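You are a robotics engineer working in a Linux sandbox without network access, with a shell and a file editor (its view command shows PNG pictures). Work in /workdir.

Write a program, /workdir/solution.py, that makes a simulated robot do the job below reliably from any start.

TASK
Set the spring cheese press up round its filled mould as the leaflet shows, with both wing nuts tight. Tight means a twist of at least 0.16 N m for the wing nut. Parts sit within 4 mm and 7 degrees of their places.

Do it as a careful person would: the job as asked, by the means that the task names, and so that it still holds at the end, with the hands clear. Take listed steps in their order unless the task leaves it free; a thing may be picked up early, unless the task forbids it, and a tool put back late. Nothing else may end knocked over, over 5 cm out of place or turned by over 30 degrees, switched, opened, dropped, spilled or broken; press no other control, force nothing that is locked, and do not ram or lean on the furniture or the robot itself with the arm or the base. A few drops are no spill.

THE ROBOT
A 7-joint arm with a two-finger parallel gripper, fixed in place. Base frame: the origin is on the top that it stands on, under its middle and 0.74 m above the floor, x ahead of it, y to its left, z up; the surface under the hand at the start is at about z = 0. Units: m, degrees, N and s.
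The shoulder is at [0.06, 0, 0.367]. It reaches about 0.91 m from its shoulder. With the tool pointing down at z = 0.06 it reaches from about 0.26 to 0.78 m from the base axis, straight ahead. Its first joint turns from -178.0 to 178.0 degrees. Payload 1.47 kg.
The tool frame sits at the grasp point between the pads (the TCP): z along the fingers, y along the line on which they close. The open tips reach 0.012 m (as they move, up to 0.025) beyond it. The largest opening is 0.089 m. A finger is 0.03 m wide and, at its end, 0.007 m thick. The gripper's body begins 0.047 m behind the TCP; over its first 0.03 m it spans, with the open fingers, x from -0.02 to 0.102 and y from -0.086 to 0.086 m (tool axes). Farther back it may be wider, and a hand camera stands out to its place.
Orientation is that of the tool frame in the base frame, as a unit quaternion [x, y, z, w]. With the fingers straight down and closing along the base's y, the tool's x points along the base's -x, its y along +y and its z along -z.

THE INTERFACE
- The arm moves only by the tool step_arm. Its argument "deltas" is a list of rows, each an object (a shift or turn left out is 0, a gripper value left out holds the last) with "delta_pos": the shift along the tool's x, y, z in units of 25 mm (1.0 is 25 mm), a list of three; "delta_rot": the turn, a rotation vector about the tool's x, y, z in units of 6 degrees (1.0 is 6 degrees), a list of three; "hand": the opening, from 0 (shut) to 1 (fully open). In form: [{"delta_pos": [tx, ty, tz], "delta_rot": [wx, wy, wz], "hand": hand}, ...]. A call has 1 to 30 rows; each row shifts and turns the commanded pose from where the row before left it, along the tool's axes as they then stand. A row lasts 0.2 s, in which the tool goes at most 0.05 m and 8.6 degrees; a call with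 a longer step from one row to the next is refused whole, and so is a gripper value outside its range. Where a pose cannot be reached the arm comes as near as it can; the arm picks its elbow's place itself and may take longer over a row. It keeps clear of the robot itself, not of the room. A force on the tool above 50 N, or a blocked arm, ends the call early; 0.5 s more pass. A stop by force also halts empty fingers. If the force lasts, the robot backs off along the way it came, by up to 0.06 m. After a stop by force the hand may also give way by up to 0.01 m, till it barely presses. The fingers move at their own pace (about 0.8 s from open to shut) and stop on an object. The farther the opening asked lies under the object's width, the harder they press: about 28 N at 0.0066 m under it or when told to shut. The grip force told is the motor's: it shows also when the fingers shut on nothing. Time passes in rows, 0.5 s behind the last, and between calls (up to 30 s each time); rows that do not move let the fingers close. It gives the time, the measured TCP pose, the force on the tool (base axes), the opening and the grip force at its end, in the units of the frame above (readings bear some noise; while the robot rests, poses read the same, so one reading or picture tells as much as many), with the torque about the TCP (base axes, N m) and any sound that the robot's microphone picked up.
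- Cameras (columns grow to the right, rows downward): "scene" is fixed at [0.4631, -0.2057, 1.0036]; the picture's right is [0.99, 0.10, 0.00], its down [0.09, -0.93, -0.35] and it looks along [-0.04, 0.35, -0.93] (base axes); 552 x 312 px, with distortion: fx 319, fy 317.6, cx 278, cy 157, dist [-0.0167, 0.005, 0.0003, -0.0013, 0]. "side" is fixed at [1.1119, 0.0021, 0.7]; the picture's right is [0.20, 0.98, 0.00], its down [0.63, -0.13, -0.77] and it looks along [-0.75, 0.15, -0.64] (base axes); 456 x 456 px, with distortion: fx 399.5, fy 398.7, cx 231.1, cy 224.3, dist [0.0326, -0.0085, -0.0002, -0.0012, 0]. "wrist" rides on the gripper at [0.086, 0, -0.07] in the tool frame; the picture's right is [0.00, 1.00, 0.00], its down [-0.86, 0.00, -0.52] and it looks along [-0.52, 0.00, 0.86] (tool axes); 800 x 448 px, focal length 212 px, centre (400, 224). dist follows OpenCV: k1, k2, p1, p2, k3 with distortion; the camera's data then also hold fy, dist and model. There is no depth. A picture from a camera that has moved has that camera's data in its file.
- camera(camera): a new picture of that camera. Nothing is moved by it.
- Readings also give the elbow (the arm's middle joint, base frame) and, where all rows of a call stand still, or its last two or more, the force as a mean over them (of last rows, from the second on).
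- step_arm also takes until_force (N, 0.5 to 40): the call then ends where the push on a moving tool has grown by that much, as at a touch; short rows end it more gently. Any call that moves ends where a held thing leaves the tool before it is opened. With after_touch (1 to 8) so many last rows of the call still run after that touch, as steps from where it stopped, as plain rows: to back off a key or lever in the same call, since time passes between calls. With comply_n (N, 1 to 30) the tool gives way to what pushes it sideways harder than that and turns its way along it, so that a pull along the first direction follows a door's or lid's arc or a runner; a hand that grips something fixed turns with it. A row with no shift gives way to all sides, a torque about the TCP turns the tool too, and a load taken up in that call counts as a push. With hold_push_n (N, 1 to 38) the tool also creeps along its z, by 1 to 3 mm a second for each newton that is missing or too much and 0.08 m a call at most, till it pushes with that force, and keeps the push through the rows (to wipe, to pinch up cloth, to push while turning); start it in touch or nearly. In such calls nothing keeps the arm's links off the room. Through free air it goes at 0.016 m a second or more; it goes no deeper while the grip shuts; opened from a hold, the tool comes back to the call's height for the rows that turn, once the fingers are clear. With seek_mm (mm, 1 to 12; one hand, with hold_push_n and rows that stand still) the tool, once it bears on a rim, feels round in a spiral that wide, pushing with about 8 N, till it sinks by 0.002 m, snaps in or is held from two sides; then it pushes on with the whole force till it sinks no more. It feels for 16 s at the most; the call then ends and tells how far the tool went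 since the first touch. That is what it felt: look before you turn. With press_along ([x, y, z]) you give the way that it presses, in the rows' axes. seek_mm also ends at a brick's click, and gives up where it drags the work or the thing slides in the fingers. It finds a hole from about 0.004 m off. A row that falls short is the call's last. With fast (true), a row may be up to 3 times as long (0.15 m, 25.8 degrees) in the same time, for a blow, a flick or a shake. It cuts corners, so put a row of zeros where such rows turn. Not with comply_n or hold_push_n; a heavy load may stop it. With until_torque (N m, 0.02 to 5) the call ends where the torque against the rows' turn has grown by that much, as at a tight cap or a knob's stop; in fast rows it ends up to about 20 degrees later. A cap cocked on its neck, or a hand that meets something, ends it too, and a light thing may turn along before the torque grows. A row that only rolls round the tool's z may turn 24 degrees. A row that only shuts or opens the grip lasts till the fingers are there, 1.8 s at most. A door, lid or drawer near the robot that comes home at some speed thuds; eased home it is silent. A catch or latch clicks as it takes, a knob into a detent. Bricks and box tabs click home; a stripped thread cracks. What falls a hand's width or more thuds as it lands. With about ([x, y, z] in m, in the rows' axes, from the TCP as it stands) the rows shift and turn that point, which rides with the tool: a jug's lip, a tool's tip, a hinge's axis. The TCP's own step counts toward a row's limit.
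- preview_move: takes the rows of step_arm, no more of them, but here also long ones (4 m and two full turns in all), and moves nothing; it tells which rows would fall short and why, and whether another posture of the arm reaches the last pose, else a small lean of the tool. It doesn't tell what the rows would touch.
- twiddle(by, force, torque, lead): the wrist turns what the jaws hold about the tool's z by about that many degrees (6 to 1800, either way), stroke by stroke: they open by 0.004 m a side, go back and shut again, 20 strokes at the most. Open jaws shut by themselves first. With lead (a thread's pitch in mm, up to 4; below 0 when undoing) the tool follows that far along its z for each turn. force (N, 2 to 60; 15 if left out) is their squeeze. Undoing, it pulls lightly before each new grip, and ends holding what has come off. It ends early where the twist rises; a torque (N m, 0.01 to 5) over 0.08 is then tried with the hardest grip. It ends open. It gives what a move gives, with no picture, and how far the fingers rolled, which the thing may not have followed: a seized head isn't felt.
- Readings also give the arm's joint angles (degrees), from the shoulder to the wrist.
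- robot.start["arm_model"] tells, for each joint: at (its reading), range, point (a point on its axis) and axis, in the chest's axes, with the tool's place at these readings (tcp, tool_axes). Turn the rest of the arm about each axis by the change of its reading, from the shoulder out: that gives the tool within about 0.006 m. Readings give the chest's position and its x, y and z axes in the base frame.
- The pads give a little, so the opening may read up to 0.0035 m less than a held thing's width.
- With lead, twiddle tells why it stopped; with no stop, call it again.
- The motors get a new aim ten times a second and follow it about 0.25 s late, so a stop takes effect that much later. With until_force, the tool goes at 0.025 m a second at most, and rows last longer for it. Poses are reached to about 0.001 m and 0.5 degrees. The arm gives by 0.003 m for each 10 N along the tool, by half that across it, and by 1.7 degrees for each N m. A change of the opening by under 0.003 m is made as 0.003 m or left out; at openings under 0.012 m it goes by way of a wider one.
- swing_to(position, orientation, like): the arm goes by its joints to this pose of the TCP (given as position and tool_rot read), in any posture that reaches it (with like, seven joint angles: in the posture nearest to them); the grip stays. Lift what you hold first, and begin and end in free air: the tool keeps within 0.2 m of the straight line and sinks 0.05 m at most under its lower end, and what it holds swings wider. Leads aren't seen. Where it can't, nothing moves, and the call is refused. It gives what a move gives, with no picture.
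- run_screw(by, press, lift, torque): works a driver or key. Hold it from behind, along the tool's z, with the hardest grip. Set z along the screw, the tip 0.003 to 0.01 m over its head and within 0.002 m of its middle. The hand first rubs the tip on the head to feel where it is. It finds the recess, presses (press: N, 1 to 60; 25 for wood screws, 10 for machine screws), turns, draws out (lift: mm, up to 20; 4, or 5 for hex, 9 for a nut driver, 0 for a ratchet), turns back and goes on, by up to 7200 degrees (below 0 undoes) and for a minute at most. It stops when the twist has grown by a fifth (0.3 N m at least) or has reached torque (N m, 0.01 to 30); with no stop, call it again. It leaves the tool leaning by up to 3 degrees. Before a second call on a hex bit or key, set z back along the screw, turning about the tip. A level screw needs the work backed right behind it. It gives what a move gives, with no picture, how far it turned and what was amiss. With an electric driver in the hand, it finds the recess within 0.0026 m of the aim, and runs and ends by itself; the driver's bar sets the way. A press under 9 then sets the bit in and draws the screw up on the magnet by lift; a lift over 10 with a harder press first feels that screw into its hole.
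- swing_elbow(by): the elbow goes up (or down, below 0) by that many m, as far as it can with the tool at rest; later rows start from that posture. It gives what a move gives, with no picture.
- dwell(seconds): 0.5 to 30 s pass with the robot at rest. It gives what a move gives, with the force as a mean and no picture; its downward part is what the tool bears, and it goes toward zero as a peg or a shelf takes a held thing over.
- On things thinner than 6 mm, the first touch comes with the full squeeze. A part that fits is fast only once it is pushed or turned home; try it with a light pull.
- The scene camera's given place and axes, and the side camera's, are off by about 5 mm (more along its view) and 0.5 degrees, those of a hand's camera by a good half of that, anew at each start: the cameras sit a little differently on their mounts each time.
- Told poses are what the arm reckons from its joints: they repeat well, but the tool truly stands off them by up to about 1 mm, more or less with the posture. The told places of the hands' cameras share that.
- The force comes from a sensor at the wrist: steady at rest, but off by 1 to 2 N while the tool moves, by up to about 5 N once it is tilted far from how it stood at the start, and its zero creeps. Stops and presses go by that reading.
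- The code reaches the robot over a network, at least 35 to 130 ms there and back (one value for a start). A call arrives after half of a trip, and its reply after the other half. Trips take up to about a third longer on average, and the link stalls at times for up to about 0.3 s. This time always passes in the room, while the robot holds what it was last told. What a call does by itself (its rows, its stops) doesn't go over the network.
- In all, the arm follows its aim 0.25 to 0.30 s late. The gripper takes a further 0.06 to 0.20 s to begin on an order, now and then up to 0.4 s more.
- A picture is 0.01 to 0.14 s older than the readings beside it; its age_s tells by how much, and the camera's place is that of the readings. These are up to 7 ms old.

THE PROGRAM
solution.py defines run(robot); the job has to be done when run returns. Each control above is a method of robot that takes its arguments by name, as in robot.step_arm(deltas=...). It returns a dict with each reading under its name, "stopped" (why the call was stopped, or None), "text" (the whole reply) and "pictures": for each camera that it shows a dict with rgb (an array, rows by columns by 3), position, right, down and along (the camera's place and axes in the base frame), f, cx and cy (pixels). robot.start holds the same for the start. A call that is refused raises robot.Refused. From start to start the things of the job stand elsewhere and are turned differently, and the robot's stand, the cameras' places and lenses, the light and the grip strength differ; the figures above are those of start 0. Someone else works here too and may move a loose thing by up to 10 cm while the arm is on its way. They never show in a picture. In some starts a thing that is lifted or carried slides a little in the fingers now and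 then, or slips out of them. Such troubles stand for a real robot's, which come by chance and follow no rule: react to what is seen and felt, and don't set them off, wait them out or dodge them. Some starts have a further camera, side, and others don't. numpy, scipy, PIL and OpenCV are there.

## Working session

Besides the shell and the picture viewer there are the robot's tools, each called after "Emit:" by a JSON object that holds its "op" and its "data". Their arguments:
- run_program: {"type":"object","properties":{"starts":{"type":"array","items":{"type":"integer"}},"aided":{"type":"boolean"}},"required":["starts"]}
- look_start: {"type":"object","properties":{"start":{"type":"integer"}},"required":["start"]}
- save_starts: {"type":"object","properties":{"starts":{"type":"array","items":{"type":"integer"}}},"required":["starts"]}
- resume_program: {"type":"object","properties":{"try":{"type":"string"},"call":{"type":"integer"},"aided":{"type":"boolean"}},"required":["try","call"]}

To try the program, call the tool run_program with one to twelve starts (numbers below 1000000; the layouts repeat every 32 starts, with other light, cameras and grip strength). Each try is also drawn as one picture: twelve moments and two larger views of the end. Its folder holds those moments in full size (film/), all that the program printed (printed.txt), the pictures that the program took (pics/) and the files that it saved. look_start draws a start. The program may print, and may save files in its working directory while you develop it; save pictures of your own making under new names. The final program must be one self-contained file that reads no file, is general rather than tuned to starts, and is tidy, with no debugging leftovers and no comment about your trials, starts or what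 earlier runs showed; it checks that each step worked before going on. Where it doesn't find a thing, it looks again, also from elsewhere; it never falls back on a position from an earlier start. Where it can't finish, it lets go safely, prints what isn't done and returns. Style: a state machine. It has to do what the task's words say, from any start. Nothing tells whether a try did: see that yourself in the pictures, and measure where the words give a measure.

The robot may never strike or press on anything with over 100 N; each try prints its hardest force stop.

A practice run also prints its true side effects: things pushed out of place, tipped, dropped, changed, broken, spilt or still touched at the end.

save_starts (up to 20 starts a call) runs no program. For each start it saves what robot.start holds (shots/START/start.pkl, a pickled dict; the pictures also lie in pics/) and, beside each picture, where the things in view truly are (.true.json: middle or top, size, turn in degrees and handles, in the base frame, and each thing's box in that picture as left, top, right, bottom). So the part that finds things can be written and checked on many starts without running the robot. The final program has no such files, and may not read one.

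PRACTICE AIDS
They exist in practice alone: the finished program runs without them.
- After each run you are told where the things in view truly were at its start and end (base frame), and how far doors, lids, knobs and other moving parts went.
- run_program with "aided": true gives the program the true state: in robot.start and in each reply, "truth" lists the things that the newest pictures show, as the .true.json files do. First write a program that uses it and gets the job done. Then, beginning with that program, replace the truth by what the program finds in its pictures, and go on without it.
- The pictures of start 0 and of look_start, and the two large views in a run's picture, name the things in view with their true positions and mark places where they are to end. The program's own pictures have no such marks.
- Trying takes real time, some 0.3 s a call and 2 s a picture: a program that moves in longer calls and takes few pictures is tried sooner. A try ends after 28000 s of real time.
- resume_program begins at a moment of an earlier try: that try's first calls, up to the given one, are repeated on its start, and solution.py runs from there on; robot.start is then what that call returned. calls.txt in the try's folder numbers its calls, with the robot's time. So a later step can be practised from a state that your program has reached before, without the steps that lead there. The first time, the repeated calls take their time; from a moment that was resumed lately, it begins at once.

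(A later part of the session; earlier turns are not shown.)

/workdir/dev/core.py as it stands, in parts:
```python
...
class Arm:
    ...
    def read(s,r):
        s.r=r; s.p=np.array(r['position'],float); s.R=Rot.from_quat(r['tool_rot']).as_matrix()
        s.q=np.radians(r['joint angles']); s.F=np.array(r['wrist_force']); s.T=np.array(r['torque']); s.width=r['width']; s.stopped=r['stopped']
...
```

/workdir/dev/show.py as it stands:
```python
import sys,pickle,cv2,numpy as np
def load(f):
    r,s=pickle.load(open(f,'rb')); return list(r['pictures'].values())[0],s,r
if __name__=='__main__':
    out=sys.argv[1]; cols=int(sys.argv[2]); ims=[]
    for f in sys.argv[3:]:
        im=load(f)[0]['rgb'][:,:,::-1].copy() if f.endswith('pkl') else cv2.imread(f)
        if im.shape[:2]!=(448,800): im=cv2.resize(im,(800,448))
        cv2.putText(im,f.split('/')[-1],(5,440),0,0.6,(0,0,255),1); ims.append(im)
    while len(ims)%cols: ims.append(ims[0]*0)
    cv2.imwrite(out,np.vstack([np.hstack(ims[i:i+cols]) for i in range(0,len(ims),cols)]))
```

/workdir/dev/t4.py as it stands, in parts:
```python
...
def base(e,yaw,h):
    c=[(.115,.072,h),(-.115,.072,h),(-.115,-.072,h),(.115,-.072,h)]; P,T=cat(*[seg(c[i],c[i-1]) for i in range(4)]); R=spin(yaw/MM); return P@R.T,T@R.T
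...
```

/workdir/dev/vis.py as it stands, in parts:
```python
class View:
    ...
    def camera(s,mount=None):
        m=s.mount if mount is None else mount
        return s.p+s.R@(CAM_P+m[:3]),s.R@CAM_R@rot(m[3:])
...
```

```bash
mkdir -p /workdir/src; cd /workdir; cat > src/a_geo.py <<'EOF'
"""Sets a spring cheese press up round its mould and tightens both wing nuts.

Every part is found with the hand's camera, by fitting a model of its shape to the pictures. Grasps and arm
postures are chosen against a model of the obstacles. A state machine (Job) works through the leaflet's steps,
checks each one, and fetches a part again if it was moved or has slipped.
"""
from dataclasses import dataclass, field

import cv2
import numpy as np
from scipy import ndimage, optimize
from scipy.spatial.transform import Rotation

MM = 1e-3
UP = np.array([0.0, 0.0, 1.0])
FLAT = np.array([1.0, 1.0, 0.0])


class Setback(Exception):
    """A step did not work; it may be tried again."""


# ---------------------------------------------------------------- geometry

def rot(vector):
    return cv2.Rodrigues(np.asarray(vector, float))[0]


def rotvec(R):
    return Rotation.from_matrix(R).as_rotvec()


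def spin(degrees):
    return rot(UP * np.radians(degrees))


def level(degrees):
    return spin(degrees)[:, 0]


def heading(vector):
    return np.degrees(np.arctan2(vector[1], vector[0]))


def wrap(degrees, period=360):
    return (degrees + period / 2) % period - period / 2


def apart(a, b):
    return float(np.hypot(a[0] - b[0], a[1] - b[1]))


def down(yaw, tilt=0):
    """Tool axes: x heads for yaw, and the fingers lean from straight down toward x by tilt."""
    return spin(yaw) @ np.diag([1.0, -1.0, -1.0]) @ rot([0, np.radians(tilt), 0])


@dataclass
class Pose:
    p: np.ndarray
    R: np.ndarray = field(default_factory=lambda: np.eye(3))

    def __matmul__(self, other):
        return Pose(self(other.p), self.R @ other.R)

    def __call__(self, points):
        return np.asarray(points) @ self.R.T + self.p

    def inverse(self):
        return Pose(-self.p @ self.R, self.R.T)

    def shifted(self, shift):
        return Pose(self.p + shift, self.R)

    def turned(self, turn, about):
        return Pose(about + turn @ (self.p - about), turn @ self.R)

    @property
    def yaw(self):
        return heading(self.R[:, 0])

    @property
    def lean(self):
        return np.degrees(np.arccos(np.clip(self.R[2, 2], -1, 1)))


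# ---------------------------------------------------------------- the press

@dataclass(frozen=True)
class Kind:
    """A part's size. Its frame lies in the middle of its underside, with z up and x along its length."""
    name: str
    length: float
    width: float
    height: float
    held_width: float = 0    # of the place where the jaws take it
    opening: float = 0       # of the jaws on their way to it
    tips_at: float = 0       # height of the finger tips on it
    mouth: float = 0         # height at which it meets what it is fitted to
    seat: float = 0          # height of its underside in the finished press

    @property
    def is_round(self):
        return self.length == self.width


BASE = Kind("base", 0.230, 0.144, 0.032)
DISH = Kind("drip dish", 0.108, 0.108, 0.020, 0.005, 0.024, 0.007, 0.042, 0.032)
MOULD = Kind("mould", 0.084, 0.084, 0.072, 0.084, 0.089, 0.040, 0.052, 0.035)
FOLLOWER = Kind("follower", 0.076, 0.076, 0.044, 0.034, 0.052, 0.024, 0.107, 0.081)
BAR = Kind("cross bar", 0.216, 0.030, 0.018, 0.030, 0.048, 0.005, 0.193, 0.125)
SPRING = Kind("spring", 0.015, 0.015, 0.028, 0.015, 0.032, 0.006, 0.193, 0.143)
COLLAR = Kind("collar", 0.024, 0.024, 0.009, 0.024, 0.040, 0.0015, 0.193, 0.171)
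NUT = Kind("wing nut", 0.042, 0.016, 0.021, 0.016, 0.034, 0.003, 0.193, 0.188)
LEAFLET = Kind("leaflet", 0.420, 0.193, 0.265)

ROD_AT, ROD_RADIUS, ROD_TOP = 0.088, 0.004, 0.193
PEG_AT = 0.043
KNOB_RADIUS, DISC_HEIGHT = 0.017, 0.012
LEAFLET_RUN = 0.165


@dataclass(eq=False)
class Part:
    kind: Kind
    pose: Pose = None
    rod: int = 0             # -1 or 1 for a part that goes on one rod
    fitted: bool = False

    @property
    def upright(self):
        return self.pose.lean < 20

    @property
    def middle(self):
        return self.pose(UP * self.kind.height / 2)

    def hull(self):
        """Points round the part's bottom and top, in its own frame."""
        kind = self.kind
        if kind.is_round:
            angles = np.linspace(0, 2 * np.pi, 16, endpoint=False)
            outline = np.c_[np.cos(angles), np.sin(angles)] * kind.width / 2
        else:
            outline = np.array([(x * kind.length, y * kind.width) for x in np.linspace(-0.5, 0.5, 11) for y in (-0.5, 0.5)])
        top = outline * (2 * KNOB_RADIUS / kind.width if kind is FOLLOWER else 1)
        return np.vstack([np.c_[outline, np.zeros(len(outline))], np.c_[top, np.full(len(top), kind.height)]])

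    def solids(self):
        kind, pose = self.kind, self.pose
        top = pose(self.hull())[:, 2].max()
        if not self.upright:
            size = max(kind.length, kind.height) / 2
            return [post(self.middle, size, top)]
        if kind is BASE:
            return [slab(pose, kind.length, kind.width, top)] + \
                [post(pose([side * ROD_AT, 0, 0]), ROD_RADIUS, ROD_TOP) for side in (-1, 1)] + \
                [post(pose([x * PEG_AT, y * PEG_AT, 0]), 0.003, 0.041) for x in (-1, 1) for y in (-1, 1)]
        if kind is FOLLOWER:
            return [post(pose.p, kind.width / 2, pose.p[2] + DISC_HEIGHT), post(pose.p, KNOB_RADIUS, top)]
        return [post(pose.p, kind.width / 2, top) if kind.is_round else slab(pose, kind.length, kind.width, top)]


# ---------------------------------------------------------------- obstacles

def post(at, radius, top):
    return at[0], at[1], 0, 0, 0, radius, top


def slab(pose, length, width, top):
    return pose.p[0], pose.p[1], np.radians(pose.yaw), length / 2, width / 2, 0, top


STAND_PLATE = slab(Pose(np.array([0.003, 0.045, 0])), 0.266, 0.340, 0.100)
STAND_POST = post((-0.09, 0.17), 0.045, 1.0)
ARM_FOOT = post((0.06, 0), 0.065, 0.45)


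def gaps(solids, points):
    """Distance of each point from the nearest solid. A solid is a rounded box that rises from the table."""
    x, y, yaw, a, b, radius, top = np.array(solids).T
    dx, dy = points[..., :1] - x, points[..., 1:2] - y
    u = np.abs(dx * np.cos(yaw) + dy * np.sin(yaw)) - a
    v = np.abs(dy * np.cos(yaw) - dx * np.sin(yaw)) - b
    beside = np.hypot(np.maximum(u, 0), np.maximum(v, 0)) + np.minimum(np.maximum(u, v), 0) - radius
    above = points[..., 2:] - top
    outside = np.hypot(np.maximum(beside, 0), np.maximum(above, 0))
    return (outside + np.minimum(np.maximum(beside, above), 0)).min(-1)


class World:
    """Where things are believed to be."""

    def __init__(self):
        self.base, self.leaflet = Part(BASE), Part(LEAFLET)
        self.steps = [Part(kind) for kind in (DISH, MOULD, FOLLOWER, BAR)] + \
            [Part(kind) for kind in (SPRING, COLLAR, NUT) for _ in range(2)]
        self.bare_spots = np.zeros((0, 3))

    def known(self, but=()):
        return [part for part in [self.base] + self.steps if part.pose is not None and part not in but]

    def seat(self, part):
        return self.base.pose @ Pose(np.array([part.rod * ROD_AT, 0, part.kind.seat]))

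    def room(self, balls, but=(), fixed=(STAND_PLATE, STAND_POST, ARM_FOOT)):
        """The least distance of balls (..., n, 4) from everything on the table."""
        points = balls[..., :3]
        gap = gaps([solid for part in self.known(but) for solid in part.solids()] + list(fixed), points)
        pose = self.leaflet.pose
        if pose is not None:
            slope = np.array([0, -LEAFLET.height, LEAFLET_RUN]) / np.hypot(LEAFLET.height, LEAFLET_RUN)
            face = (pose.inverse()(points) + [0, LEAFLET.width / 2, 0]) @ slope
            card = gaps([slab(pose, LEAFLET.length, LEAFLET.width, LEAFLET.height)], points)
            wall = gaps([slab(pose @ Pose(np.array([0, 0.62, 0])), 3, 1, 2)], points)
            gap = np.minimum(gap, np.minimum(np.maximum(card, face), wall))
        return (gap - balls[..., 3]).min(-1)


# ---------------------------------------------------------------- the robot's shape

FULL_OPENING = 0.089
PAD_HALF = 0.015


def tip_reach(opening):
    return np.interp(opening, [0, 0.022, 0.045, 0.067, 0.089], [0.0242, 0.025, 0.0233, 0.019, 0.012])


def finger_balls(opening):
    tip, pad = tip_reach(opening), opening / 2
    rows = [(0.0115, pad + 0.0035, tip - 0.0035, 0.0035), (0.010, pad + 0.005, tip - 0.015, 0.005),
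            (0.009, pad + 0.007, tip - 0.030, 0.007), (0.007, pad + 0.011, tip - 0.046, 0.011),
            (0.006, pad + 0.026, tip - 0.061, 0.013), (0.006, 0.046 + 0.31 * opening, -0.068, 0.014)]
    return np.array([(i * x, side * y, z, r) for x, y, z, r in rows for i in (-1, 0, 1) for side in (-1, 1)])


PALM_BALLS = np.array(
    [(x, y, -0.055, 0.008) for x in (-0.013, 0, 0.013) for y in np.linspace(-0.042, 0.042, 7)] +
    [(0, y, z, r) for y in (-0.026, 0, 0.026) for z, r in ((-0.078, 0.028), (-0.100, 0.031))] +
    [(0, y, -0.128, 0.039) for y in (-0.015, 0.015)] +
    [(0, 0, z, 0.046) for z in np.linspace(-0.16, -0.26, 5)] +
    [(-0.040, y, z, 0.018) for y in (-0.010, 0.010) for z in (-0.098, -0.122)] +
    [(0.086, 0, -0.072, 0.021), (0.066, 0, -0.092, 0.011), (0.048, 0, -0.108, 0.011),
     (0, 0.048, -0.162, 0.014), (0, -0.048, -0.162, 0.014)])


def carried(balls, pose):
    return np.c_[pose(balls[:, :3]), balls[:, 3]]


class Kinematics:
    """The arm's chain of joints; angles are in radians."""
    TURN_SCALE = 0.3

    def __init__(self, start):
        model, chest = start["arm_model"], np.array(start["chest position"])
        self.at, self.limits = np.radians(model["at"]), np.radians(model["range"])
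        self.points = np.array(model["point"]) + chest
        self.axes = np.array(model["axis"]) / np.linalg.norm(model["axis"], axis=1)[:, None]
        self.tool = Pose(np.array(model["tcp"]) + chest, Rotation.from_matrix(np.transpose(model["tool_axes"])).as_matrix())
        self.shoulder = self.points[1]

    def azimuth(self, point):
        return heading(point - self.shoulder)

    def around(self, azimuth, radius, height):
        return self.shoulder * FLAT + radius * level(azimuth) + UP * height

    def chain(self, q):
        link, points, axes = Pose(np.zeros(3)), [], []
        for point, axis, change in zip(self.points, self.axes, q - self.at):
            points.append(link(point))
            axes.append(link.R @ axis)
            turn = rot(axis * change)
            link = link @ Pose(point - turn @ point, turn)
        return link @ self.tool, np.array(points), np.array(axes)

    def forward(self, q):
        return self.chain(q)[0]

    def link_balls(self, q):
        _, points, axes = self.chain(q)
        elbow, wrist = points[3], points[5]
        balls = [(*(wrist - axes[4] * back), 0.055) for back in (0.06, 0.12, 0.18, 0.24, 0.30)]
        balls += [(*(wrist + axes[5] * side), 0.052) for side in (-0.05, 0, 0.05)]
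        return np.array(balls + [(*elbow, 0.085)])

    def toward(self, q, pose, weights=1.0):
        """One least-motion step toward a pose: new joints, the error before it, and the Jacobian."""
        now, points, axes = self.chain(q)
        error = np.r_[pose.p - now.p, self.TURN_SCALE * rotvec(pose.R @ now.R.T)]
        J = np.vstack([np.cross(axes, now.p - points).T, self.TURN_SCALE * axes.T]) * weights
        step = weights * (J.T @ np.linalg.solve(J @ J.T + 2e-5 * np.eye(6), error))
        step *= min(1, 0.4 / (np.abs(step).max() + 1e-9))
        return np.clip(q + step, self.limits[:, 0] + 0.06, self.limits[:, 1] - 0.06), np.linalg.norm(error), J

    def solve(self, pose, elbow=0):
        """Joints that reach the pose with the third joint at elbow degrees, or None."""
        azimuth = self.azimuth(pose.p)
        roll = wrap(azimuth - heading(np.cross(UP, pose.R[:, 1])))
        q = np.radians([azimuth - 0.8 * elbow, 25, elbow, 115, 0, 40, roll])
        for _ in range(40):
            q, error, _ = self.toward(q, pose, np.array([1, 1, 0, 1, 0.5, 1, 1]))
            if error < 0.3 * MM:
                return q
        return None

    def glide(self, q, shift):
        """Joints after a straight shift as the robot makes it (None if out of reach), and how freely it goes."""
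        start, freedom = self.forward(q), 1.0
        for part in np.linspace(0, 1, 2 + int(np.linalg.norm(shift) / 0.02)):
            for _ in range(3):
                q, error, J = self.toward(q, start.shifted(shift * part))
            if error > MM:
                return None, 0
            freedom = min(freedom, np.linalg.svd(J, compute_uv=False)[-1])
        return q, freedom
EOF
cat > dev/t7.py <<'EOF'
exec(open('/workdir/src/a_geo.py').read())
import pickle,sys,time; sys.path.insert(0,'dev')
from show import load
np.set_printoptions(precision=3,suppress=True,linewidth=200)
st=pickle.load(open('/workdir/shots/0/start.pkl','rb')); k=Kinematics(st)
for r,tilt in ((0.14,0),(0.14,-20),(0.18,0),(0.23,0),(0.23,-20),(0.3,0),(0.4,0),(0.6,0),(0.72,0),(0.74,0),(0.76,12),(0.78,24),(0.81,36),(0.83,36),(0.83,45)):
    o=[]
    for el in (0,30,60):
        t=time.time(); q=k.solve(Pose(k.around(20,r,0.03),down(20,tilt)),el)
        if q is None: o.append('--'); continue
        q2,f=k.glide(q,UP*0.1); o.append(f"{np.degrees(q).round().astype(int)} {None if q2 is None else np.abs(np.degrees(q2-q))[::2].max().round()} {f:.3f}")
    print(r,tilt,' | '.join(o), round(time.time()-t,3))
def proj(pic,P):
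    C=np.array([pic['right'],pic['down'],pic['along']]); Q=(np.array(P,float)-pic['position'])@C.T
    K=np.array([[pic['f'],0,pic['cx']],[0,pic.get('fy',pic['f']),pic['cy']],[0,0,1]])
    return cv2.projectPoints(Q,np.zeros(3),np.zeros(3),K,np.array(pic.get('dist',[0,0,0,0,0]),float))[0].reshape(-1,2)-0.5,Q[:,2]
ims=[]
for f in ('runs/008_start0/hand_001.pkl','runs/008_start0/hand_003.pkl','runs/011_start0/side_003.pkl','runs/011_start0/side_008.pkl'):
    pic,s,_=load(f); q=np.radians(s['joint angles']); P=k.forward(q)
    B=np.vstack([carried(finger_balls(s['width']),P),carried(PALM_BALLS,P),k.link_balls(q)]); uv,d=proj(pic,B[:,:3])
    im=cv2.resize(pic['rgb'][:,:,::-1],None,fx=1.5,fy=1.5); m=np.zeros(im.shape[:2],np.uint8)
    for u,z,b in zip(uv,d,B): cv2.circle(m,tuple((u*1.5).astype(int)),int(1.5*pic['f']*b[3]/z),1,-1)
    cv2.drawContours(im,cv2.findContours(m,cv2.RETR_LIST,cv2.CHAIN_APPROX_NONE)[0],-1,(0,0,255),1); ims.append(im[:600,:520] if 'side_' in f else im[:600,100:620])
cv2.imwrite('dev/v.png',np.vstack([np.hstack(ims[:2]),np.hstack(ims[2:])]))
EOF
python3 dev/t7.py
```

```text
0.14 0 -- | -- | -- 0.007
0.14 -20 [ 20  14   0 174   0  12   0] 0.0 0.071 | [-28  20  30 170 -53  20  36] None 0.000 | [-71  45  60 166 -81  50  53] 48.0 0.060 0.006
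0.18 0 -- | -- | [-33  49  60 171  67 -45 -63] 46.0 0.043 0.006
0.23 0 [ 20  19   0 172   0 -11   0] 0.0 0.019 | [  4  23  30 167  58 -13 -46] None 0.000 | [-30  47  60 160  80 -40 -77] 35.0 0.050 0.007
0.23 -20 [ 20  20   0 157   0  23   0] 0.0 0.107 | [-19  24  30 156 -33  27  24] 43.0 0.053 | [-57  49  60 151 -68  52  48] 32.0 0.090 0.006
0.3 0 [ 20  21   0 160   0  -1   0] 0.0 0.045 | [-26  28  30 152 -77  14  58] None 0.000 | [-59  50  60 151 -92  42  62] 32.0 0.088 0.006
0.4 0 [ 20  28   0 141   0  10   0] 0.0 0.083 | [-18  35  30 137 -55  20  40] 26.0 0.072 | [-48  58  60 134 -83  48  54] 19.0 0.115 0.006
0.6 0 [20 51  0 93  0 36  0] 0.0 0.105 | [ -5  57  30  91 -38  43  23] 6.0 0.102 | [-24  75  60  88 -72  62  36] 8.0 0.107 0.005
0.72 0 -- | -- | -- 0.007
0.74 0 -- | -- | -- 0.007
0.76 12 [20 82  0 37  0 49  0] 0.0 0.026 | [ 10  85  30  35 -36  53  10] 3.0 0.025 | [  5  92  60  32 -68  61  15] 6.0 0.023 0.006
0.78 24 [20 77  0 53  0 26  0] 0.0 0.059 | [  5  81  30  50 -46  33  20] 3.0 0.056 | [ -4  91  60  48 -81  45  26] 5.0 0.055 0.006
0.81 36 [20 82  0 51  0 12  0] 0.0 0.059 | [  5  87  30  46 -57  20  27] 4.0 0.048 | [ -3  96  60  44 -91  32  32] 7.0 0.048 0.006
0.83 36 -- | -- | -- 0.007
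0.83 45 [20 89  0 43  0  3  0] 0.0 0.044 | [  8  95  30  35 -63  13  31] 7.0 0.030 | [  2 101  60  33 -96  22  34] 9.0 0.029 0.006
```

View /workdir/dev/v.png

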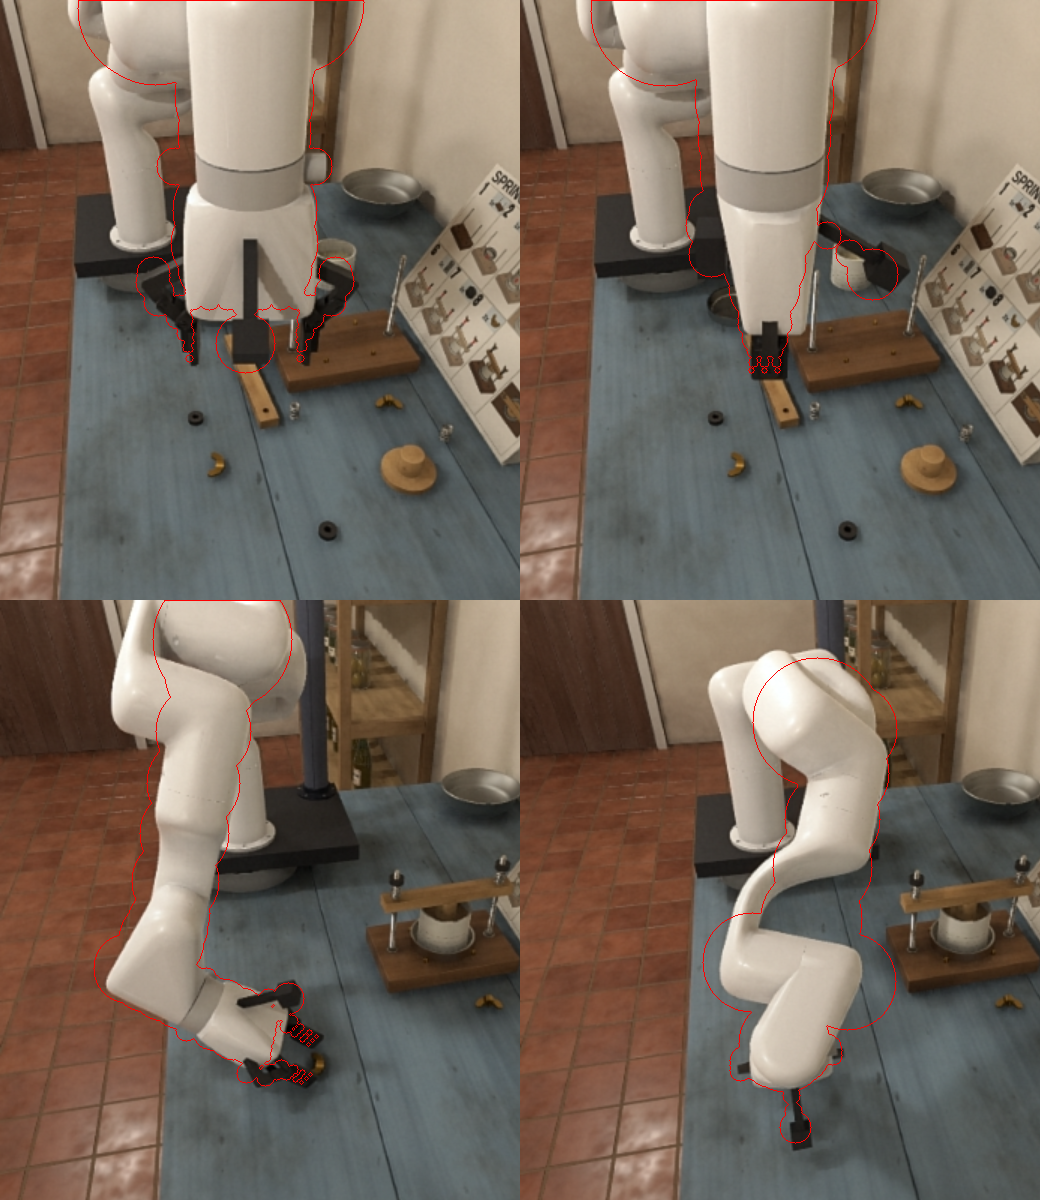

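```bash
cd /workdir; python3 - <<'EOF'
s=open('src/a_geo.py').read()
s=s.replace("""        balls += [(*(wrist + axes[5] * side), 0.052) for side in (-0.05, 0, 0.05)]
""","""        balls += [(*(wrist + axes[5] * side - axes[4] * back), 0.05) for side in (-0.05, 0, 0.05) for back in (0, 0.06)]
""")
s=s.replace("""     (0, 0.048, -0.162, 0.014), (0, -0.048, -0.162, 0.014)])""","""     (0, 0.048, -0.162, 0.014)])""")
open('src/a_geo.py','w').write(s)
EOF
cat > src/b_arm.py <<'EOF'


# ---------------------------------------------------------------- moving

class Arm:
    """The robot's controls, in terms of poses in the base frame."""

    def __init__(self, robot):
        self.robot, self.kin = robot, Kinematics(robot.start)
        self.read(robot.start)
        self.aim = self.pose

    def read(self, reply):
        self.pose = Pose(np.array(reply["position"], float), Rotation.from_quat(reply["tool_rot"]).as_matrix())
        self.q = np.radians(reply["joint angles"])
        self.force, self.torque = np.array(reply["wrist_force"]), np.array(reply["torque"])
        self.width, self.stopped = reply["width"], reply["stopped"]

    def follow(self, poses, **options):
        """Goes through the poses, one a row. Returns whether it got to the last one."""
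        for first in range(0, len(poses), 30):
            rows = []
            for pose in poses[first:first + 30]:
                step, self.aim = self.aim.inverse() @ pose, pose
                rows.append({"delta_pos": (step.p / 0.025).tolist(), "delta_rot": (np.degrees(rotvec(step.R)) / 6).tolist()})
            self.read(self.robot.step_arm(deltas=rows, **options))
            if self.stopped or "hold_push_n" in options or "comply_n" in options:
                self.aim = self.pose
            if self.stopped:
                return False
        return np.linalg.norm(self.pose.p - self.aim.p) < 4 * MM

    def move(self, goal, pace=0.03, **options):
        """Goes straight to a pose, by pace metres a row at the most."""
        start, turn = self.aim, rotvec(goal.R @ self.aim.R.T)
        count = int(max(np.linalg.norm(goal.p - start.p) / pace, np.degrees(np.linalg.norm(turn)) / 6)) + 1
        parts = np.arange(1, count + 1) / count
        return self.follow([Pose(start.p + (goal.p - start.p) * t, rot(turn * t) @ start.R) for t in parts], **options)

    def shift(self, shift, pace=0.03, **options):
        return self.move(self.aim.shifted(shift), pace, **options)

    def twist(self, degrees, about, sink=0.0, pace=22, **options):
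        """Turns clockwise round the upright line through a point, sinking as it does."""
        count = int(abs(degrees) / pace) + 1
        parts = np.arange(1, count + 1) / count
        return self.follow([self.aim.turned(spin(-degrees * t), about).shifted(-UP * sink * t) for t in parts], **options)

    def swing(self, q, goal=None):
        """Goes by the joints to a posture, in legs short enough to stay on the direct way."""
        start = self.q
        legs = int(abs(q[0] - start[0]) / np.radians(60)) + 1
        for leg in range(1, legs + 1):
            posture = start + (q - start) * leg / legs
            pose = goal if goal is not None and leg == legs else self.kin.forward(posture)
            self.read(self.robot.swing_to(position=pose.p.tolist(), like=np.degrees(posture).tolist(),
                                          orientation=Rotation.from_matrix(pose.R).as_quat().tolist()))
            self.aim = self.pose if self.stopped else pose
            if self.stopped:
                raise Setback("the arm was stopped on its way")

    def set_jaws(self, opening):
        self.read(self.robot.step_arm(deltas=[{"hand": float(np.clip(opening / FULL_OPENING, 0, 1))}]))

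    def rest(self):
        self.read(self.robot.dwell(seconds=0.5))

    def picture(self):
        return self.robot.camera(camera="wrist")["pictures"]["wrist"]


# ---------------------------------------------------------------- planning

@dataclass
class Option:
    """A pose that the hand might take, and the way to it."""
    pose: Pose
    opening: float
    cost: float = 0.0
    width: float = 0.0       # of the part between the jaws
    rise: float = 0.10       # the hand comes down to the pose from this far above it
    above: np.ndarray = None  # the joints up there


def pinch(yaw, tilt, point, corner_rise):
    """The tool pose whose finger tips pass through a point, with their lower corner at most so much under it."""
    slope = np.sin(np.radians(abs(tilt)))
    inset = min(PAD_HALF, corner_rise / max(slope, 1e-6))
    R = down(yaw, tilt)
    return Pose(point + UP * inset * slope - R[:, 0] * np.sign(tilt) * (inset - PAD_HALF), R)


class Planner:
    TILTS = (0, -10, 10, -20, 20, -30, 30, 38, 46)
    LEAST_ROOM, GOOD_ROOM = 3 * MM, 20 * MM

    def __init__(self, kin, world):
        self.kin, self.world = kin, world

    def grasps(self, part):
        """Ways to take a part from the table."""
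        kind, pose, options = part.kind, part.pose, []

        def add(yaw, tilt, point, width, opening, corner_rise, cost=0.0):
            tips = pinch(yaw, tilt, point, corner_rise)
            options.append(Option(tips.shifted(-tips.R[:, 2] * tip_reach(width)), opening, cost + abs(tilt) / 10, width))

        for tilt in self.TILTS:
            if not part.upright:
                axis, point = heading(pose.R[:, 2]), part.middle * FLAT + UP * MM
                for yaw in (axis, axis + 180):
                    centre = pose(UP * 0.016) * FLAT + UP * MM if kind is NUT else point
                    add(yaw, tilt, centre, kind.length, kind.length + 0.016, 2 * MM)
                for yaw in (axis + 90, axis - 90):
                    add(yaw, tilt, point, kind.height, kind.height + 0.018, 6 * MM, 1 + abs(tilt) / 10)
                continue
            point = pose.p + UP * kind.tips_at
            for yaw in range(0, 360, 15) if kind.is_round else (pose.yaw, pose.yaw + 180):
                for side in (-1, 1) if kind is DISH else (0,):
                    rim = side * (DISH.width / 2 - 1.5 * MM) * level(yaw + 90)
                    add(yaw, tilt, point + rim, kind.held_width, kind.opening, min(5 * MM, kind.height / 4))
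        return options

    def placings(self, part, hold, seat, yaws):
        """Ways to bring a held part to a seat; hold is its pose in the tool frame."""
        kind = part.kind
        rise = max(kind.mouth, ROD_TOP if kind in (DISH, MOULD) else 0) + 0.03 - kind.seat
        opening = min(kind.held_width + 0.012, FULL_OPENING)
        return [Option((seat @ hold.inverse()).turned(spin(yaw), seat.p), opening, rise=rise) for yaw in yaws]

    def rank(self, options, part=None, but=()):
        """Drops options that bring the hand too near to something, and sorts the rest by cost."""
        fingers = np.array([carried(finger_balls(option.opening), option.pose) for option in options])
        palms = np.array([carried(PALM_BALLS, option.pose) for option in options])
        over_table = (palms[..., 2] - palms[..., 3]).min(-1)
        room = np.minimum(self.world.room(fingers, [part, *but]), np.minimum(self.world.room(palms, but) - 3 * MM, over_table))
        for option, gap in zip(options, room):
            option.cost += max(0, self.GOOD_ROOM - gap) / (4 * MM)
        return sorted((option for option, gap in zip(options, room) if gap > self.LEAST_ROOM), key=lambda option: option.cost)

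    def posture(self, option):
        """Finds the arm's posture for an option. Returns its added cost, or None if there is none."""
        if np.linalg.norm(option.pose(-0.247 * UP) - self.kin.shoulder) > 0.725:
            return None
        for elbow in (0, 60, -60):
            q = self.kin.solve(option.pose, elbow)
            if q is None:
                continue
            links = self.kin.link_balls(q)
            if min(self.world.room(links, fixed=[STAND_PLATE]), (links[:, 2] - links[:, 3]).min()) < 0.012:
                continue
            option.above, freedom = self.kin.glide(q, UP * option.rise)
            if freedom > (0.06 if q[3] > np.pi / 2 else 0.025):
                return abs(elbow) / 40 + 0.1 / freedom + 2 * (max(abs(q[6]), abs(option.above[6])) / np.radians(160)) ** 4
        return None

    def best(self, options, part=None, but=(), suits=lambda option: True):
        chosen, least = None, np.inf
        for option in self.rank(options, part, but) if options else ():
            if option.cost + 1 > least:
                break
            extra = self.posture(option)
            if extra is not None and option.cost + extra < least and suits(option):
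                chosen, least = option, option.cost + extra
        return chosen

    def room_along(self, postures, balls, but):
        """The least room that the hand (balls, in the tool frame) and the arm have on a way through joint space."""
        hands, links = [], []
        for a, b in zip(postures, postures[1:]):
            for t in np.linspace(0, 1, 2 + int(np.abs(b - a).max() / np.radians(2))):
                hands.append(carried(balls, self.kin.forward(a + (b - a) * t)))
                links.append(self.kin.link_balls(a + (b - a) * t))
        hands, links = np.array(hands), np.array(links)
        over_table = min((group[..., 2] - group[..., 3]).min() for group in (hands, links))
        return min(self.world.room(hands, but).min(), self.world.room(links, but, [STAND_PLATE, STAND_POST]).min(), over_table)

    def route(self, q, goal, balls, but):
        """The lowest clear way from one posture to another: the rise at its start and end, and the postures between."""
        kin = self.kin
        ends = [kin.forward(q), kin.forward(goal)]
        routes = []
        for height in (0, 0.14, 0.20, 0.26, 0.30, 0.34):
            rises = [max(0, height - end.p[2]) for end in ends]
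            (first, _), (last, _) = kin.glide(q, UP * rises[0]), kin.glide(goal, UP * rises[1])
            if first is None or last is None:
                continue
            lofts = []
            for end in ends:
                azimuth = kin.azimuth(end.p)
                yaw = heading(np.cross(UP, end.R[:, 1]))
                lofts.append(kin.solve(Pose(kin.around(azimuth, 0.42, 0.36), down(yaw))))
            for middle in ([], lofts):
                if all(posture is not None for posture in middle):
                    room = self.room_along([first, *middle, last], balls, but)
                    routes.append((room, rises, middle + [last]))
                    if room > 0.025:
                        return routes[-1][1:]
        if routes and max(route[0] for route in routes) > 0.008:
            return max(routes, key=lambda route: route[0])[1:]
        raise Setback("there is no clear way for the arm")
EOF
cat > src/d_job.py <<'EOF'


# ---------------------------------------------------------------- the job

PITCH = 1.25 * MM
TIGHT = 0.24


class Job:
    """The state machine. Each state is a method that returns the next state, or None at the end."""
    TRIES = 6

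    def __init__(self, robot):
        self.robot, self.world, self.arm = robot, World(), Arm(robot)
        self.planner, self.eyes = Planner(self.arm.kin, self.world), Eyes(self.arm, self.world)
        self.part = None      # the part being worked on
        self.hold = None      # its pose in the tool frame while it is held
        self.grasp = None
        self.then = None      # the state that follows the grasp
        self.setbacks = 0
        self.tight = set()

    def run(self):
        state = self.survey
        while state:
            try:
                trace("STATE", state.__name__, self.part and self.part.kind.name)
                state = state()
            except (Setback, self.robot.Refused) as trouble:
                trace("SETBACK", trouble)
                self.setbacks += 1
                state = self.recover if self.setbacks < self.TRIES else None

    # ------------------------------------------------------------ going places

    def travel(self, goal, q):
        """Takes the hand, with what it holds, to a pose in free air."""
        arm = self.arm
        balls, but = np.vstack([finger_balls(arm.width), PALM_BALLS]), []
        if self.hold is not None:
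            points = self.hold(self.part.hull())
            balls, but = np.vstack([balls, np.c_[points, np.zeros(len(points))]]), [self.part]
        (rise, fall), postures = self.planner.route(arm.q, q, balls, but)
        if rise > MM:
            arm.shift(UP * rise)
        for posture in postures[:-1]:
            arm.swing(posture)
        arm.swing(postures[-1], goal.shifted(UP * fall))
        if fall > MM:
            self.go(goal)

    def go(self, goal, pace=0.03, **options):
        if not self.arm.move(goal, pace, **options):
            raise Setback("the hand did not get there")

    def go_above(self, option):
        self.travel(option.pose.shifted(UP * option.rise), option.above)

    def check_hold(self):
        if abs(self.arm.width - self.grasp.width) > min(5 * MM, 0.7 * self.grasp.width):
            self.hold = None
            raise Setback(f"the {self.part.kind.name} is not in the hand")

    def let_go(self, opening, rise):
        self.part.pose, self.hold = self.arm.pose @ self.hold, None
        self.arm.set_jaws(opening)
        self.arm.shift(UP * rise)

    # ------------------------------------------------------------ states

    def survey(self):
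        self.eyes.survey()
        return self.choose

    def choose(self):
        """Takes up the first step of the leaflet that is not done."""
        todo = [part for part in self.world.steps if not part.fitted]
        if not todo:
            return self.tighten
        self.part = todo[0]
        if self.part.kind.mouth == ROD_TOP and self.part.kind is not BAR:
            taken = [part.rod for part in self.world.steps if part.kind is self.part.kind and part.fitted]
            self.part.rod = -taken[0] if taken else 1
        return self.plan

    def fittings(self, hold):
        part = self.part
        seat = self.world.seat(part)
        if part.kind is BAR:
            return self.planner.placings(part, hold, seat, (0, 180))
        options = self.planner.placings(part, hold, seat, range(0, 360, 15))
        for option in options:
            option.cost = 2 * abs(option.pose.R[:, 1] @ seat.R[:, 1]) if part.rod else 0
        return options

    def best_fitting(self, hold):
        nested = [part for part in self.world.steps if part.kind is MOULD and self.part.kind is FOLLOWER]
        return self.planner.best(self.fittings(hold), but=[self.part] + nested)

    def best_setting_down(self, hold, poses):
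        """Where and how to put the held part on a bare spot of the table, in one of the given (pose, cost)."""
        kin, hull = self.arm.kin, self.part.hull()
        spots = self.world.bare_spots
        room = self.world.room(np.c_[spots, np.zeros(len(spots))][:, None], [self.part])
        costs = np.abs(np.linalg.norm((spots - kin.shoulder)[:, :2], axis=1) - 0.52) / 0.05 + np.maximum(0, 0.16 - room) / 0.02
        options = []
        for index in np.argsort(costs)[:12]:
            for R, cost in poses:
                resting = Pose(spots[index] - UP * (hull @ R[2]).min(), R)
                options += [Option((resting @ hold.inverse()).turned(spin(yaw), spots[index]), self.grasp.width + 0.012,
                                   costs[index] + cost) for yaw in range(0, 360, 30)]
        return self.planner.best(options, but=[self.part])

    def plan(self):
        """Chooses the grasp: one that fits the part, else one that stands it up, else one that moves it somewhere better."""
        part, planner = self.part, self.planner
        if part.upright:
            self.then = self.carry
            self.grasp = planner.best(planner.grasps(part), part,
                                      suits=lambda option: self.best_fitting(option.pose.inverse() @ part.pose))
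        else:
            self.then = self.stand_up
            R = down(heading(part.pose.R[:, 2]))
            centre = part.pose(UP * 0.016) * FLAT + 0.009 * R[:, 0] + UP * (MM + tip_reach(part.kind.length))
            self.grasp = planner.best([Option(Pose(centre, R), part.kind.length + 0.014, width=part.kind.length)], part)
        if self.grasp is None:
            self.then = self.relocate
            self.grasp = planner.best(planner.grasps(part), part)
        if self.grasp is None:
            raise Setback(f"there is no room to take the {part.kind.name}")
        return self.pick

    def pick(self):
        arm, part, grasp = self.arm, self.part, self.grasp
        arm.set_jaws(grasp.opening)
        self.go_above(grasp)
        pose = grasp.pose
        for rise in (max(0.03, part.kind.height - part.kind.tips_at + 0.012), 0):
            before = part.pose
            self.eyes.find(part)
            if apart(before.p, part.pose.p) > 8 * MM:
                return self.plan
            turn = spin(0 if part.kind.is_round and part.upright else wrap(part.pose.yaw - before.yaw, 180))
            pose = pose.turned(turn, before.p).shifted((part.pose.p - before.p) * FLAT)
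            self.go(pose.shifted(UP * rise), until_force=8)
        self.eyes.find(part)
        arm.set_jaws(max(0, grasp.width - 0.012))
        self.hold = arm.pose.inverse() @ part.pose
        self.check_hold()
        self.go(arm.aim.shifted(UP * 0.025), 0.015)
        overhang = 0.02 - gaps([STAND_PLATE], part.pose(part.hull())).min()
        if overhang > 0:
            self.go(arm.aim.shifted(level(heading(part.pose.p - [*STAND_PLATE[:2], 0])) * 1.4 * overhang))
        self.check_hold()
        self.hold = self.eyes.in_hand(part, self.hold)
        return self.then

    def set_down(self, poses):
        option = self.best_setting_down(self.hold, poses)
        if option is None:
            raise Setback(f"there is no place to set the {self.part.kind.name} down")
        self.go_above(option)
        self.check_hold()
        self.eyes.in_hand(self.part, self.hold)
        self.go(option.pose.shifted(UP * 8 * MM))
        self.arm.shift(-UP * 9 * MM, MM, until_force=3)
        self.let_go(option.opening, option.rise)

    def relocate(self):
        self.set_down([(self.part.pose.R, 0)])
        self.eyes.find(self.part)
        return self.plan

    def stand_up(self):
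        """Tips the lying part most of the way onto its underside; its weight does the rest."""
        pose = self.part.pose
        axis = np.cross(pose.R[:, 2], UP)
        self.set_down([(rot(axis * np.radians(turn)) @ pose.R, (80 - turn) / 3) for turn in (75, 70, 65)])
        self.part.pose = Pose(self.part.pose.p * FLAT, spin(self.part.pose.yaw))
        self.eyes.find(self.part)
        return self.plan

    def carry(self):
        self.fitting = self.best_fitting(self.hold)
        if self.fitting is None:
            raise Setback(f"there is no room to fit the {self.part.kind.name}")
        self.go_above(self.fitting)
        self.check_hold()
        return self.fit

    def over_seat(self, height):
        """The tool pose, turned as it is now, that holds the part upright over its seat at a height."""
        seat, now = self.world.seat(self.part), self.arm.aim @ self.hold
        yaw = seat.yaw + wrap(now.yaw - seat.yaw, 180) if self.part.kind is BAR else now.yaw
        return Pose(seat.p * FLAT + UP * height, spin(yaw)) @ self.hold.inverse()

    def fit(self):
        arm, part, kind = self.arm, self.part, self.part.kind
        self.eyes.find(self.world.base)
        self.hold = self.eyes.in_hand(part, self.hold)
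        self.go(self.over_seat(kind.mouth + 0.015))
        self.eyes.find(self.world.base)
        self.hold = self.eyes.in_hand(part, self.hold)
        self.go(self.over_seat(kind.mouth + 0.004))
        self.check_hold()
        if not self.lower():
            raise Setback(f"the {kind.name} does not go in")
        if kind is NUT:
            return self.start_thread
        self.let_go(self.fitting.opening, self.fitting.rise)
        return self.check_fit

    def lower(self):
        """Lowers the held part to its seat, feeling round for the way in if it catches at the mouth."""
        arm, kind = self.arm, self.part.kind
        inside = max(kind.mouth - 5 * MM, kind.seat)
        tries = [(0, 0)] + [(radius, angle) for radius, count in ((1.3, 6), (2.6, 10)) for angle in np.arange(count) * 360 / count]
        for radius, angle in tries:
            aside = level(angle) * radius * MM
            arm.move(self.over_seat(kind.mouth + 2 * MM).shifted(aside))
            arm.move(self.over_seat(inside - MM).shifted(aside), MM, until_force=7)
            trace("LOWER", radius, angle, (arm.pose @ self.hold).p, arm.force)
            if (arm.pose @ self.hold).p[2] < inside + 2 * MM:
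                break
            arm.shift(UP * 4 * MM)
            self.check_hold()
        else:
            return False
        for _ in range(4):
            if (arm.pose @ self.hold).p[2] < kind.seat + 2.5 * MM:
                return True
            if (arm.pose @ self.hold).p[2] < kind.seat + 0.008 or arm.move(self.over_seat(kind.seat + 0.006), 0.005, until_force=10):
                arm.move(self.over_seat(kind.seat - 0.5 * MM), 1.5 * MM, until_force=4)
        return (arm.pose @ self.hold).p[2] < kind.seat + 5 * MM

    def check_fit(self):
        self.eyes.find(self.part)
        self.part.fitted, self.setbacks = True, 0
        return self.choose

    def start_thread(self):
        arm = self.arm
        self.arm.twist(120, self.world.seat(self.part).p, pace=12, hold_push_n=4)
        self.let_go(0.056, 0.04)
        return self.check_fit

    def drive(self, nut, strokes):
        arm, seat = self.arm, self.world.seat(nut)
        yaw = arm.kin.azimuth(seat.p) + 90
        yaw += wrap(nut.pose.yaw - yaw, 180)
        height = nut.pose.p[2] + 0.005 + tip_reach(0.016)
        option = Option(Pose(seat.p * FLAT + UP * height, down(yaw)), 0.056, rise=0.04)
        self.planner.posture(option)
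        self.go_above(option)
        self.eyes.find(nut)
        self.go(option.pose, until_force=6)
        for _ in range(strokes):
            arm.set_jaws(0)
            done = not arm.twist(180, seat.p, PITCH / 2, pace=15, until_torque=TIGHT)
            trace("STROKE", nut.rod, arm.torque, arm.force, arm.width, done)
            arm.set_jaws(0.056)
            if done:
                break
            arm.twist(-180, seat.p)
        arm.shift(UP * 0.04)
        self.eyes.find(nut)
        return done

    def tighten(self):
        nuts = self.world.steps[-2:]
        for turn in range(12):
            done = [self.drive(nut, 6) for nut in nuts]
            if all(done):
                break
        self.arm.shift(UP * 0.05)
        return None

    def recover(self):
        if self.hold is not None:
            return None
        self.arm.shift(UP * 0.08)
        self.eyes.survey()
        return self.choose


def run(robot):
    Job(robot).run()
EOF
cat > src/x_debug.py <<'EOF'


import pickle as _pickle
np.set_printoptions(precision=4, suppress=True, linewidth=250)
_state = {"n": 0, "truth": []}
def trace(*a):
    with open("log.txt", "a") as f: f.write(" ".join(map(str, a)) + "\n")
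def _logged(name):
    inner = getattr(Arm, name)
    def outer(self, *a, **k):
        try: return inner(self, *a, **k)
        finally:
            r = self.reply
            trace(f"  {r['time_s']:.1f} {name} p", self.pose.p, "e", np.round((self.pose.p - self.aim.p) * 1e3, 1), np.round(np.degrees(rotvec(self.pose.R @ self.aim.R.T)), 1), "F", self.force, "T", self.torque, "w", self.width, np.round(np.degrees(self.q)).astype(int), (self.stopped or "")[:70], r.get("sound", ""), list(k.items()) or "")
    setattr(Arm, name, outer)
_read = Arm.read
def _read2(self, reply): self.reply = reply; _read(self, reply)
Arm.read = _read2
for _n in ("follow", "swing", "set_jaws", "rest"): _logged(_n)
def _picture(self, tag=""):
    r = self.robot.camera(camera="wrist"); _state["n"] += 1; _state["truth"] = r.get("truth", [])
    pic = dict(r["pictures"]["wrist"]); pic["png"] = cv2.imencode(".png", pic.pop("rgb")[:, :, ::-1])[1]
    _pickle.dump(dict(pic=pic, truth=_state["truth"], width=self.width, tag=tag or _state.get("tag", ""), q=self.q), open(f"p{_state['n']:03d}.pkl", "wb"))
    trace("  PIC", _state["n"], tag)
    return r["pictures"]["wrist"]
Arm.picture = _picture
_NAMES = {"base": "press base", "drip dish": "drip dish", "mould": "filled cheese mould", "follower": "cheese follower", "cross bar": "cross bar", "spring": "press spring", "collar": "thrust collar", "wing nut": "wing nut", "leaflet": "cheese press leaflet"}
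def true_pose(kind, t):
    c = np.array(t["centre"])
    if kind is BASE or kind is LEAFLET: return Pose(c * FLAT, spin(t["yaw"]))
    R = spin(t["yaw"]) @ rot([np.radians(t["tilt"] if t["tilt"] > 45 else 0), 0, 0])
    return Pose(c - R[:, 2] * kind.height / 2, R)
def true_near(kind, p, truth=None):
    T = [t for t in (truth or _state["truth"]) if t["name"] == _NAMES[kind.name]]
    return min(T, key=lambda t: np.linalg.norm(np.array(t["centre"]) - p)) if T else None
EOF
cat > src/y_trutheyes.py <<'EOF'


class Eyes:
    def __init__(self, arm, world): self.arm, self.world = arm, world
    def survey(self):
        arm, world, kin = self.arm, self.world, self.arm.kin; seen = list(arm.robot.start["truth"]) if world.base.pose is None else []
        def add():
            arm.picture("survey")
            for t in _state["truth"]:
                seen[:] = [o for o in seen if not (o["name"] == t["name"] and apart(o["centre"], t["centre"]) < 0.01)] + [t]
        add()
        if arm.pose.p[2] < 0.32: arm.shift(UP * (0.32 - arm.pose.p[2]))
        P = Pose(kin.around(0, 0.36, 0.34), down(0, 31)); arm.swing(kin.solve(P), P); add()
        az = kin.azimuth(np.array(true_near(BASE, np.zeros(3), seen)["centre"]))
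        for d, r, roll, tilt in ((-35, 0.36, -60, 0), (-30, 0.43, 0, 31), (0, 0.46, 0, 31), (30, 0.43, 0, 31), (35, 0.36, 60, 0)):
            P = Pose(kin.around(az + d, r, 0.31), down(az + d + roll, tilt)); arm.swing(kin.solve(P), P); add()
        for kind in (BASE, LEAFLET, DISH, MOULD, FOLLOWER, BAR, SPRING, COLLAR, NUT):
            T = [t for t in seen if t["name"] == _NAMES[kind.name]]
            parts = [p for p in [world.base, world.leaflet] + world.steps if p.kind is kind]
            for p in parts:
                if p.fitted: T = [t for t in T if apart(t["centre"], p.pose.p) > 0.01]
            for p, t in zip([p for p in parts if not p.fitted], T): p.pose = true_pose(kind, t)
        trace("SURVEY", [(p.kind.name, p.pose is not None and p.pose.p) for p in [world.base, world.leaflet] + world.steps])
        if not len(world.bare_spots):
            c = np.array([p.pose.p for p in world.known()]); g = np.array([(x, y, 0) for x in np.arange(-0.3, 0.9, 0.04) for y in np.arange(-0.9, 0.9, 0.04)])
            world.bare_spots = g[np.linalg.norm(g[:, None] - c, axis=2).min(1) < 0.05]
    def find(self, part):
        self.arm.picture("find " + part.kind.name); t = true_near(part.kind, part.middle)
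        trace("  TRUE", part.kind.name, t and (t["centre"], t["yaw"], t["tilt"]), [(o["name"][-6:], o["centre"], o["yaw"], o["tilt"]) for o in _state["truth"] if part.fitted and o["name"] in ("cross bar", "press base", "cheese follower")])
        if t: part.pose = true_pose(part.kind, t)
    def in_hand(self, part, hold):
        self.arm.picture("hand " + part.kind.name); now = self.arm.pose @ hold; mid = now(UP * part.kind.height / 2); t = true_near(part.kind, mid)
        if t is None: trace("  HAND none"); return hold
        d = (np.array(t["centre"]) - mid)
        trace("  HAND", part.kind.name, np.round(d @ self.arm.pose.R * 1e3, 1), "yaw", round(wrap(t["yaw"] - now.yaw, 180)), "tilt", t["tilt"], round(now.lean))
        return self.arm.pose.inverse() @ now.shifted(d * (1 if np.linalg.norm(d) > 1.5 * MM else 0.4))
EOF
cat > build.sh <<'EOF'
#!/bin/bash
cd /workdir
case $1 in
 truth) cat src/a_geo.py src/b_arm.py src/d_job.py src/x_debug.py src/y_trutheyes.py > solution.py;;
 debug) cat src/a_geo.py src/b_arm.py src/c_vision.py src/d_job.py src/x_debug.py src/z_debugeyes.py > solution.py;;
esac
python3 -m py_compile solution.py
EOF
chmod +x build.sh; ./build.sh truth
```

```text
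(no output)
```

Emit:
{"op": "run_program", "data": {"starts": [0], "aided": true}}

```text
start 0: the program ran to its end; ended at 599 s after 438 calls; force stops 0; side effects: none; picture: runs/014_start0/film.png
truly, at the start (base frame, m): press base middle [0.367, 0.312, 0.096], turned -88.0 degrees; drip dish middle [0.193, 0.119, 0.01], turned 16.0 degrees; filled cheese mould middle [0.135, 0.369, 0.036], turned -176.0 degrees; cheese follower middle [0.628, 0.33, 0.022], turned 28.0 degrees; cross bar middle [0.399, 0.145, 0.009], turned 6.0 degrees; press spring middle [0.579, 0.409, 0.014], turned 105.0 degrees; thrust collar middle [0.469, 0.046, 0.005], turned -141.0 degrees; press spring middle [0.493, 0.198, 0.014], turned -140.0 degrees; thrust collar middle [0.698, 0.19, 0.005], turned -28.0 degrees; wing nut middle [0.567, 0.064, 0.008], turned -16.0 degrees; wing nut middle [0.499, 0.351, 0.008], turned 73.0 degrees; cheese press leaflet middle [0.431, 0.562, 0.133], turned 0.0 degrees
truly, at the end (base frame, m): press base middle [0.366, 0.312, 0.096], turned -88.0 degrees; drip dish middle [0.367, 0.313, 0.042], turned 56.0 degrees; filled cheese mould middle [0.367, 0.313, 0.071], turned 152.0 degrees; cheese follower middle [0.367, 0.313, 0.103], turned 31.0 degrees; cross bar middle [0.368, 0.311, 0.134], turned -88.0 degrees; press spring middle [0.37, 0.224, 0.157], turned 69.0 degrees; thrust collar middle [0.37, 0.224, 0.175], turned -159.0 degrees; press spring middle [0.365, 0.401, 0.157], turned -148.0 degrees; thrust collar middle [0.365, 0.401, 0.176], turned -60.0 degrees; wing nut middle [0.369, 0.224, 0.191], turned -157.0 degrees; wing nut middle [0.364, 0.4, 0.191], turned -178.0 degrees; cheese press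 leaflet middle [0.431, 0.562, 0.133], turned 0.0 degrees
```

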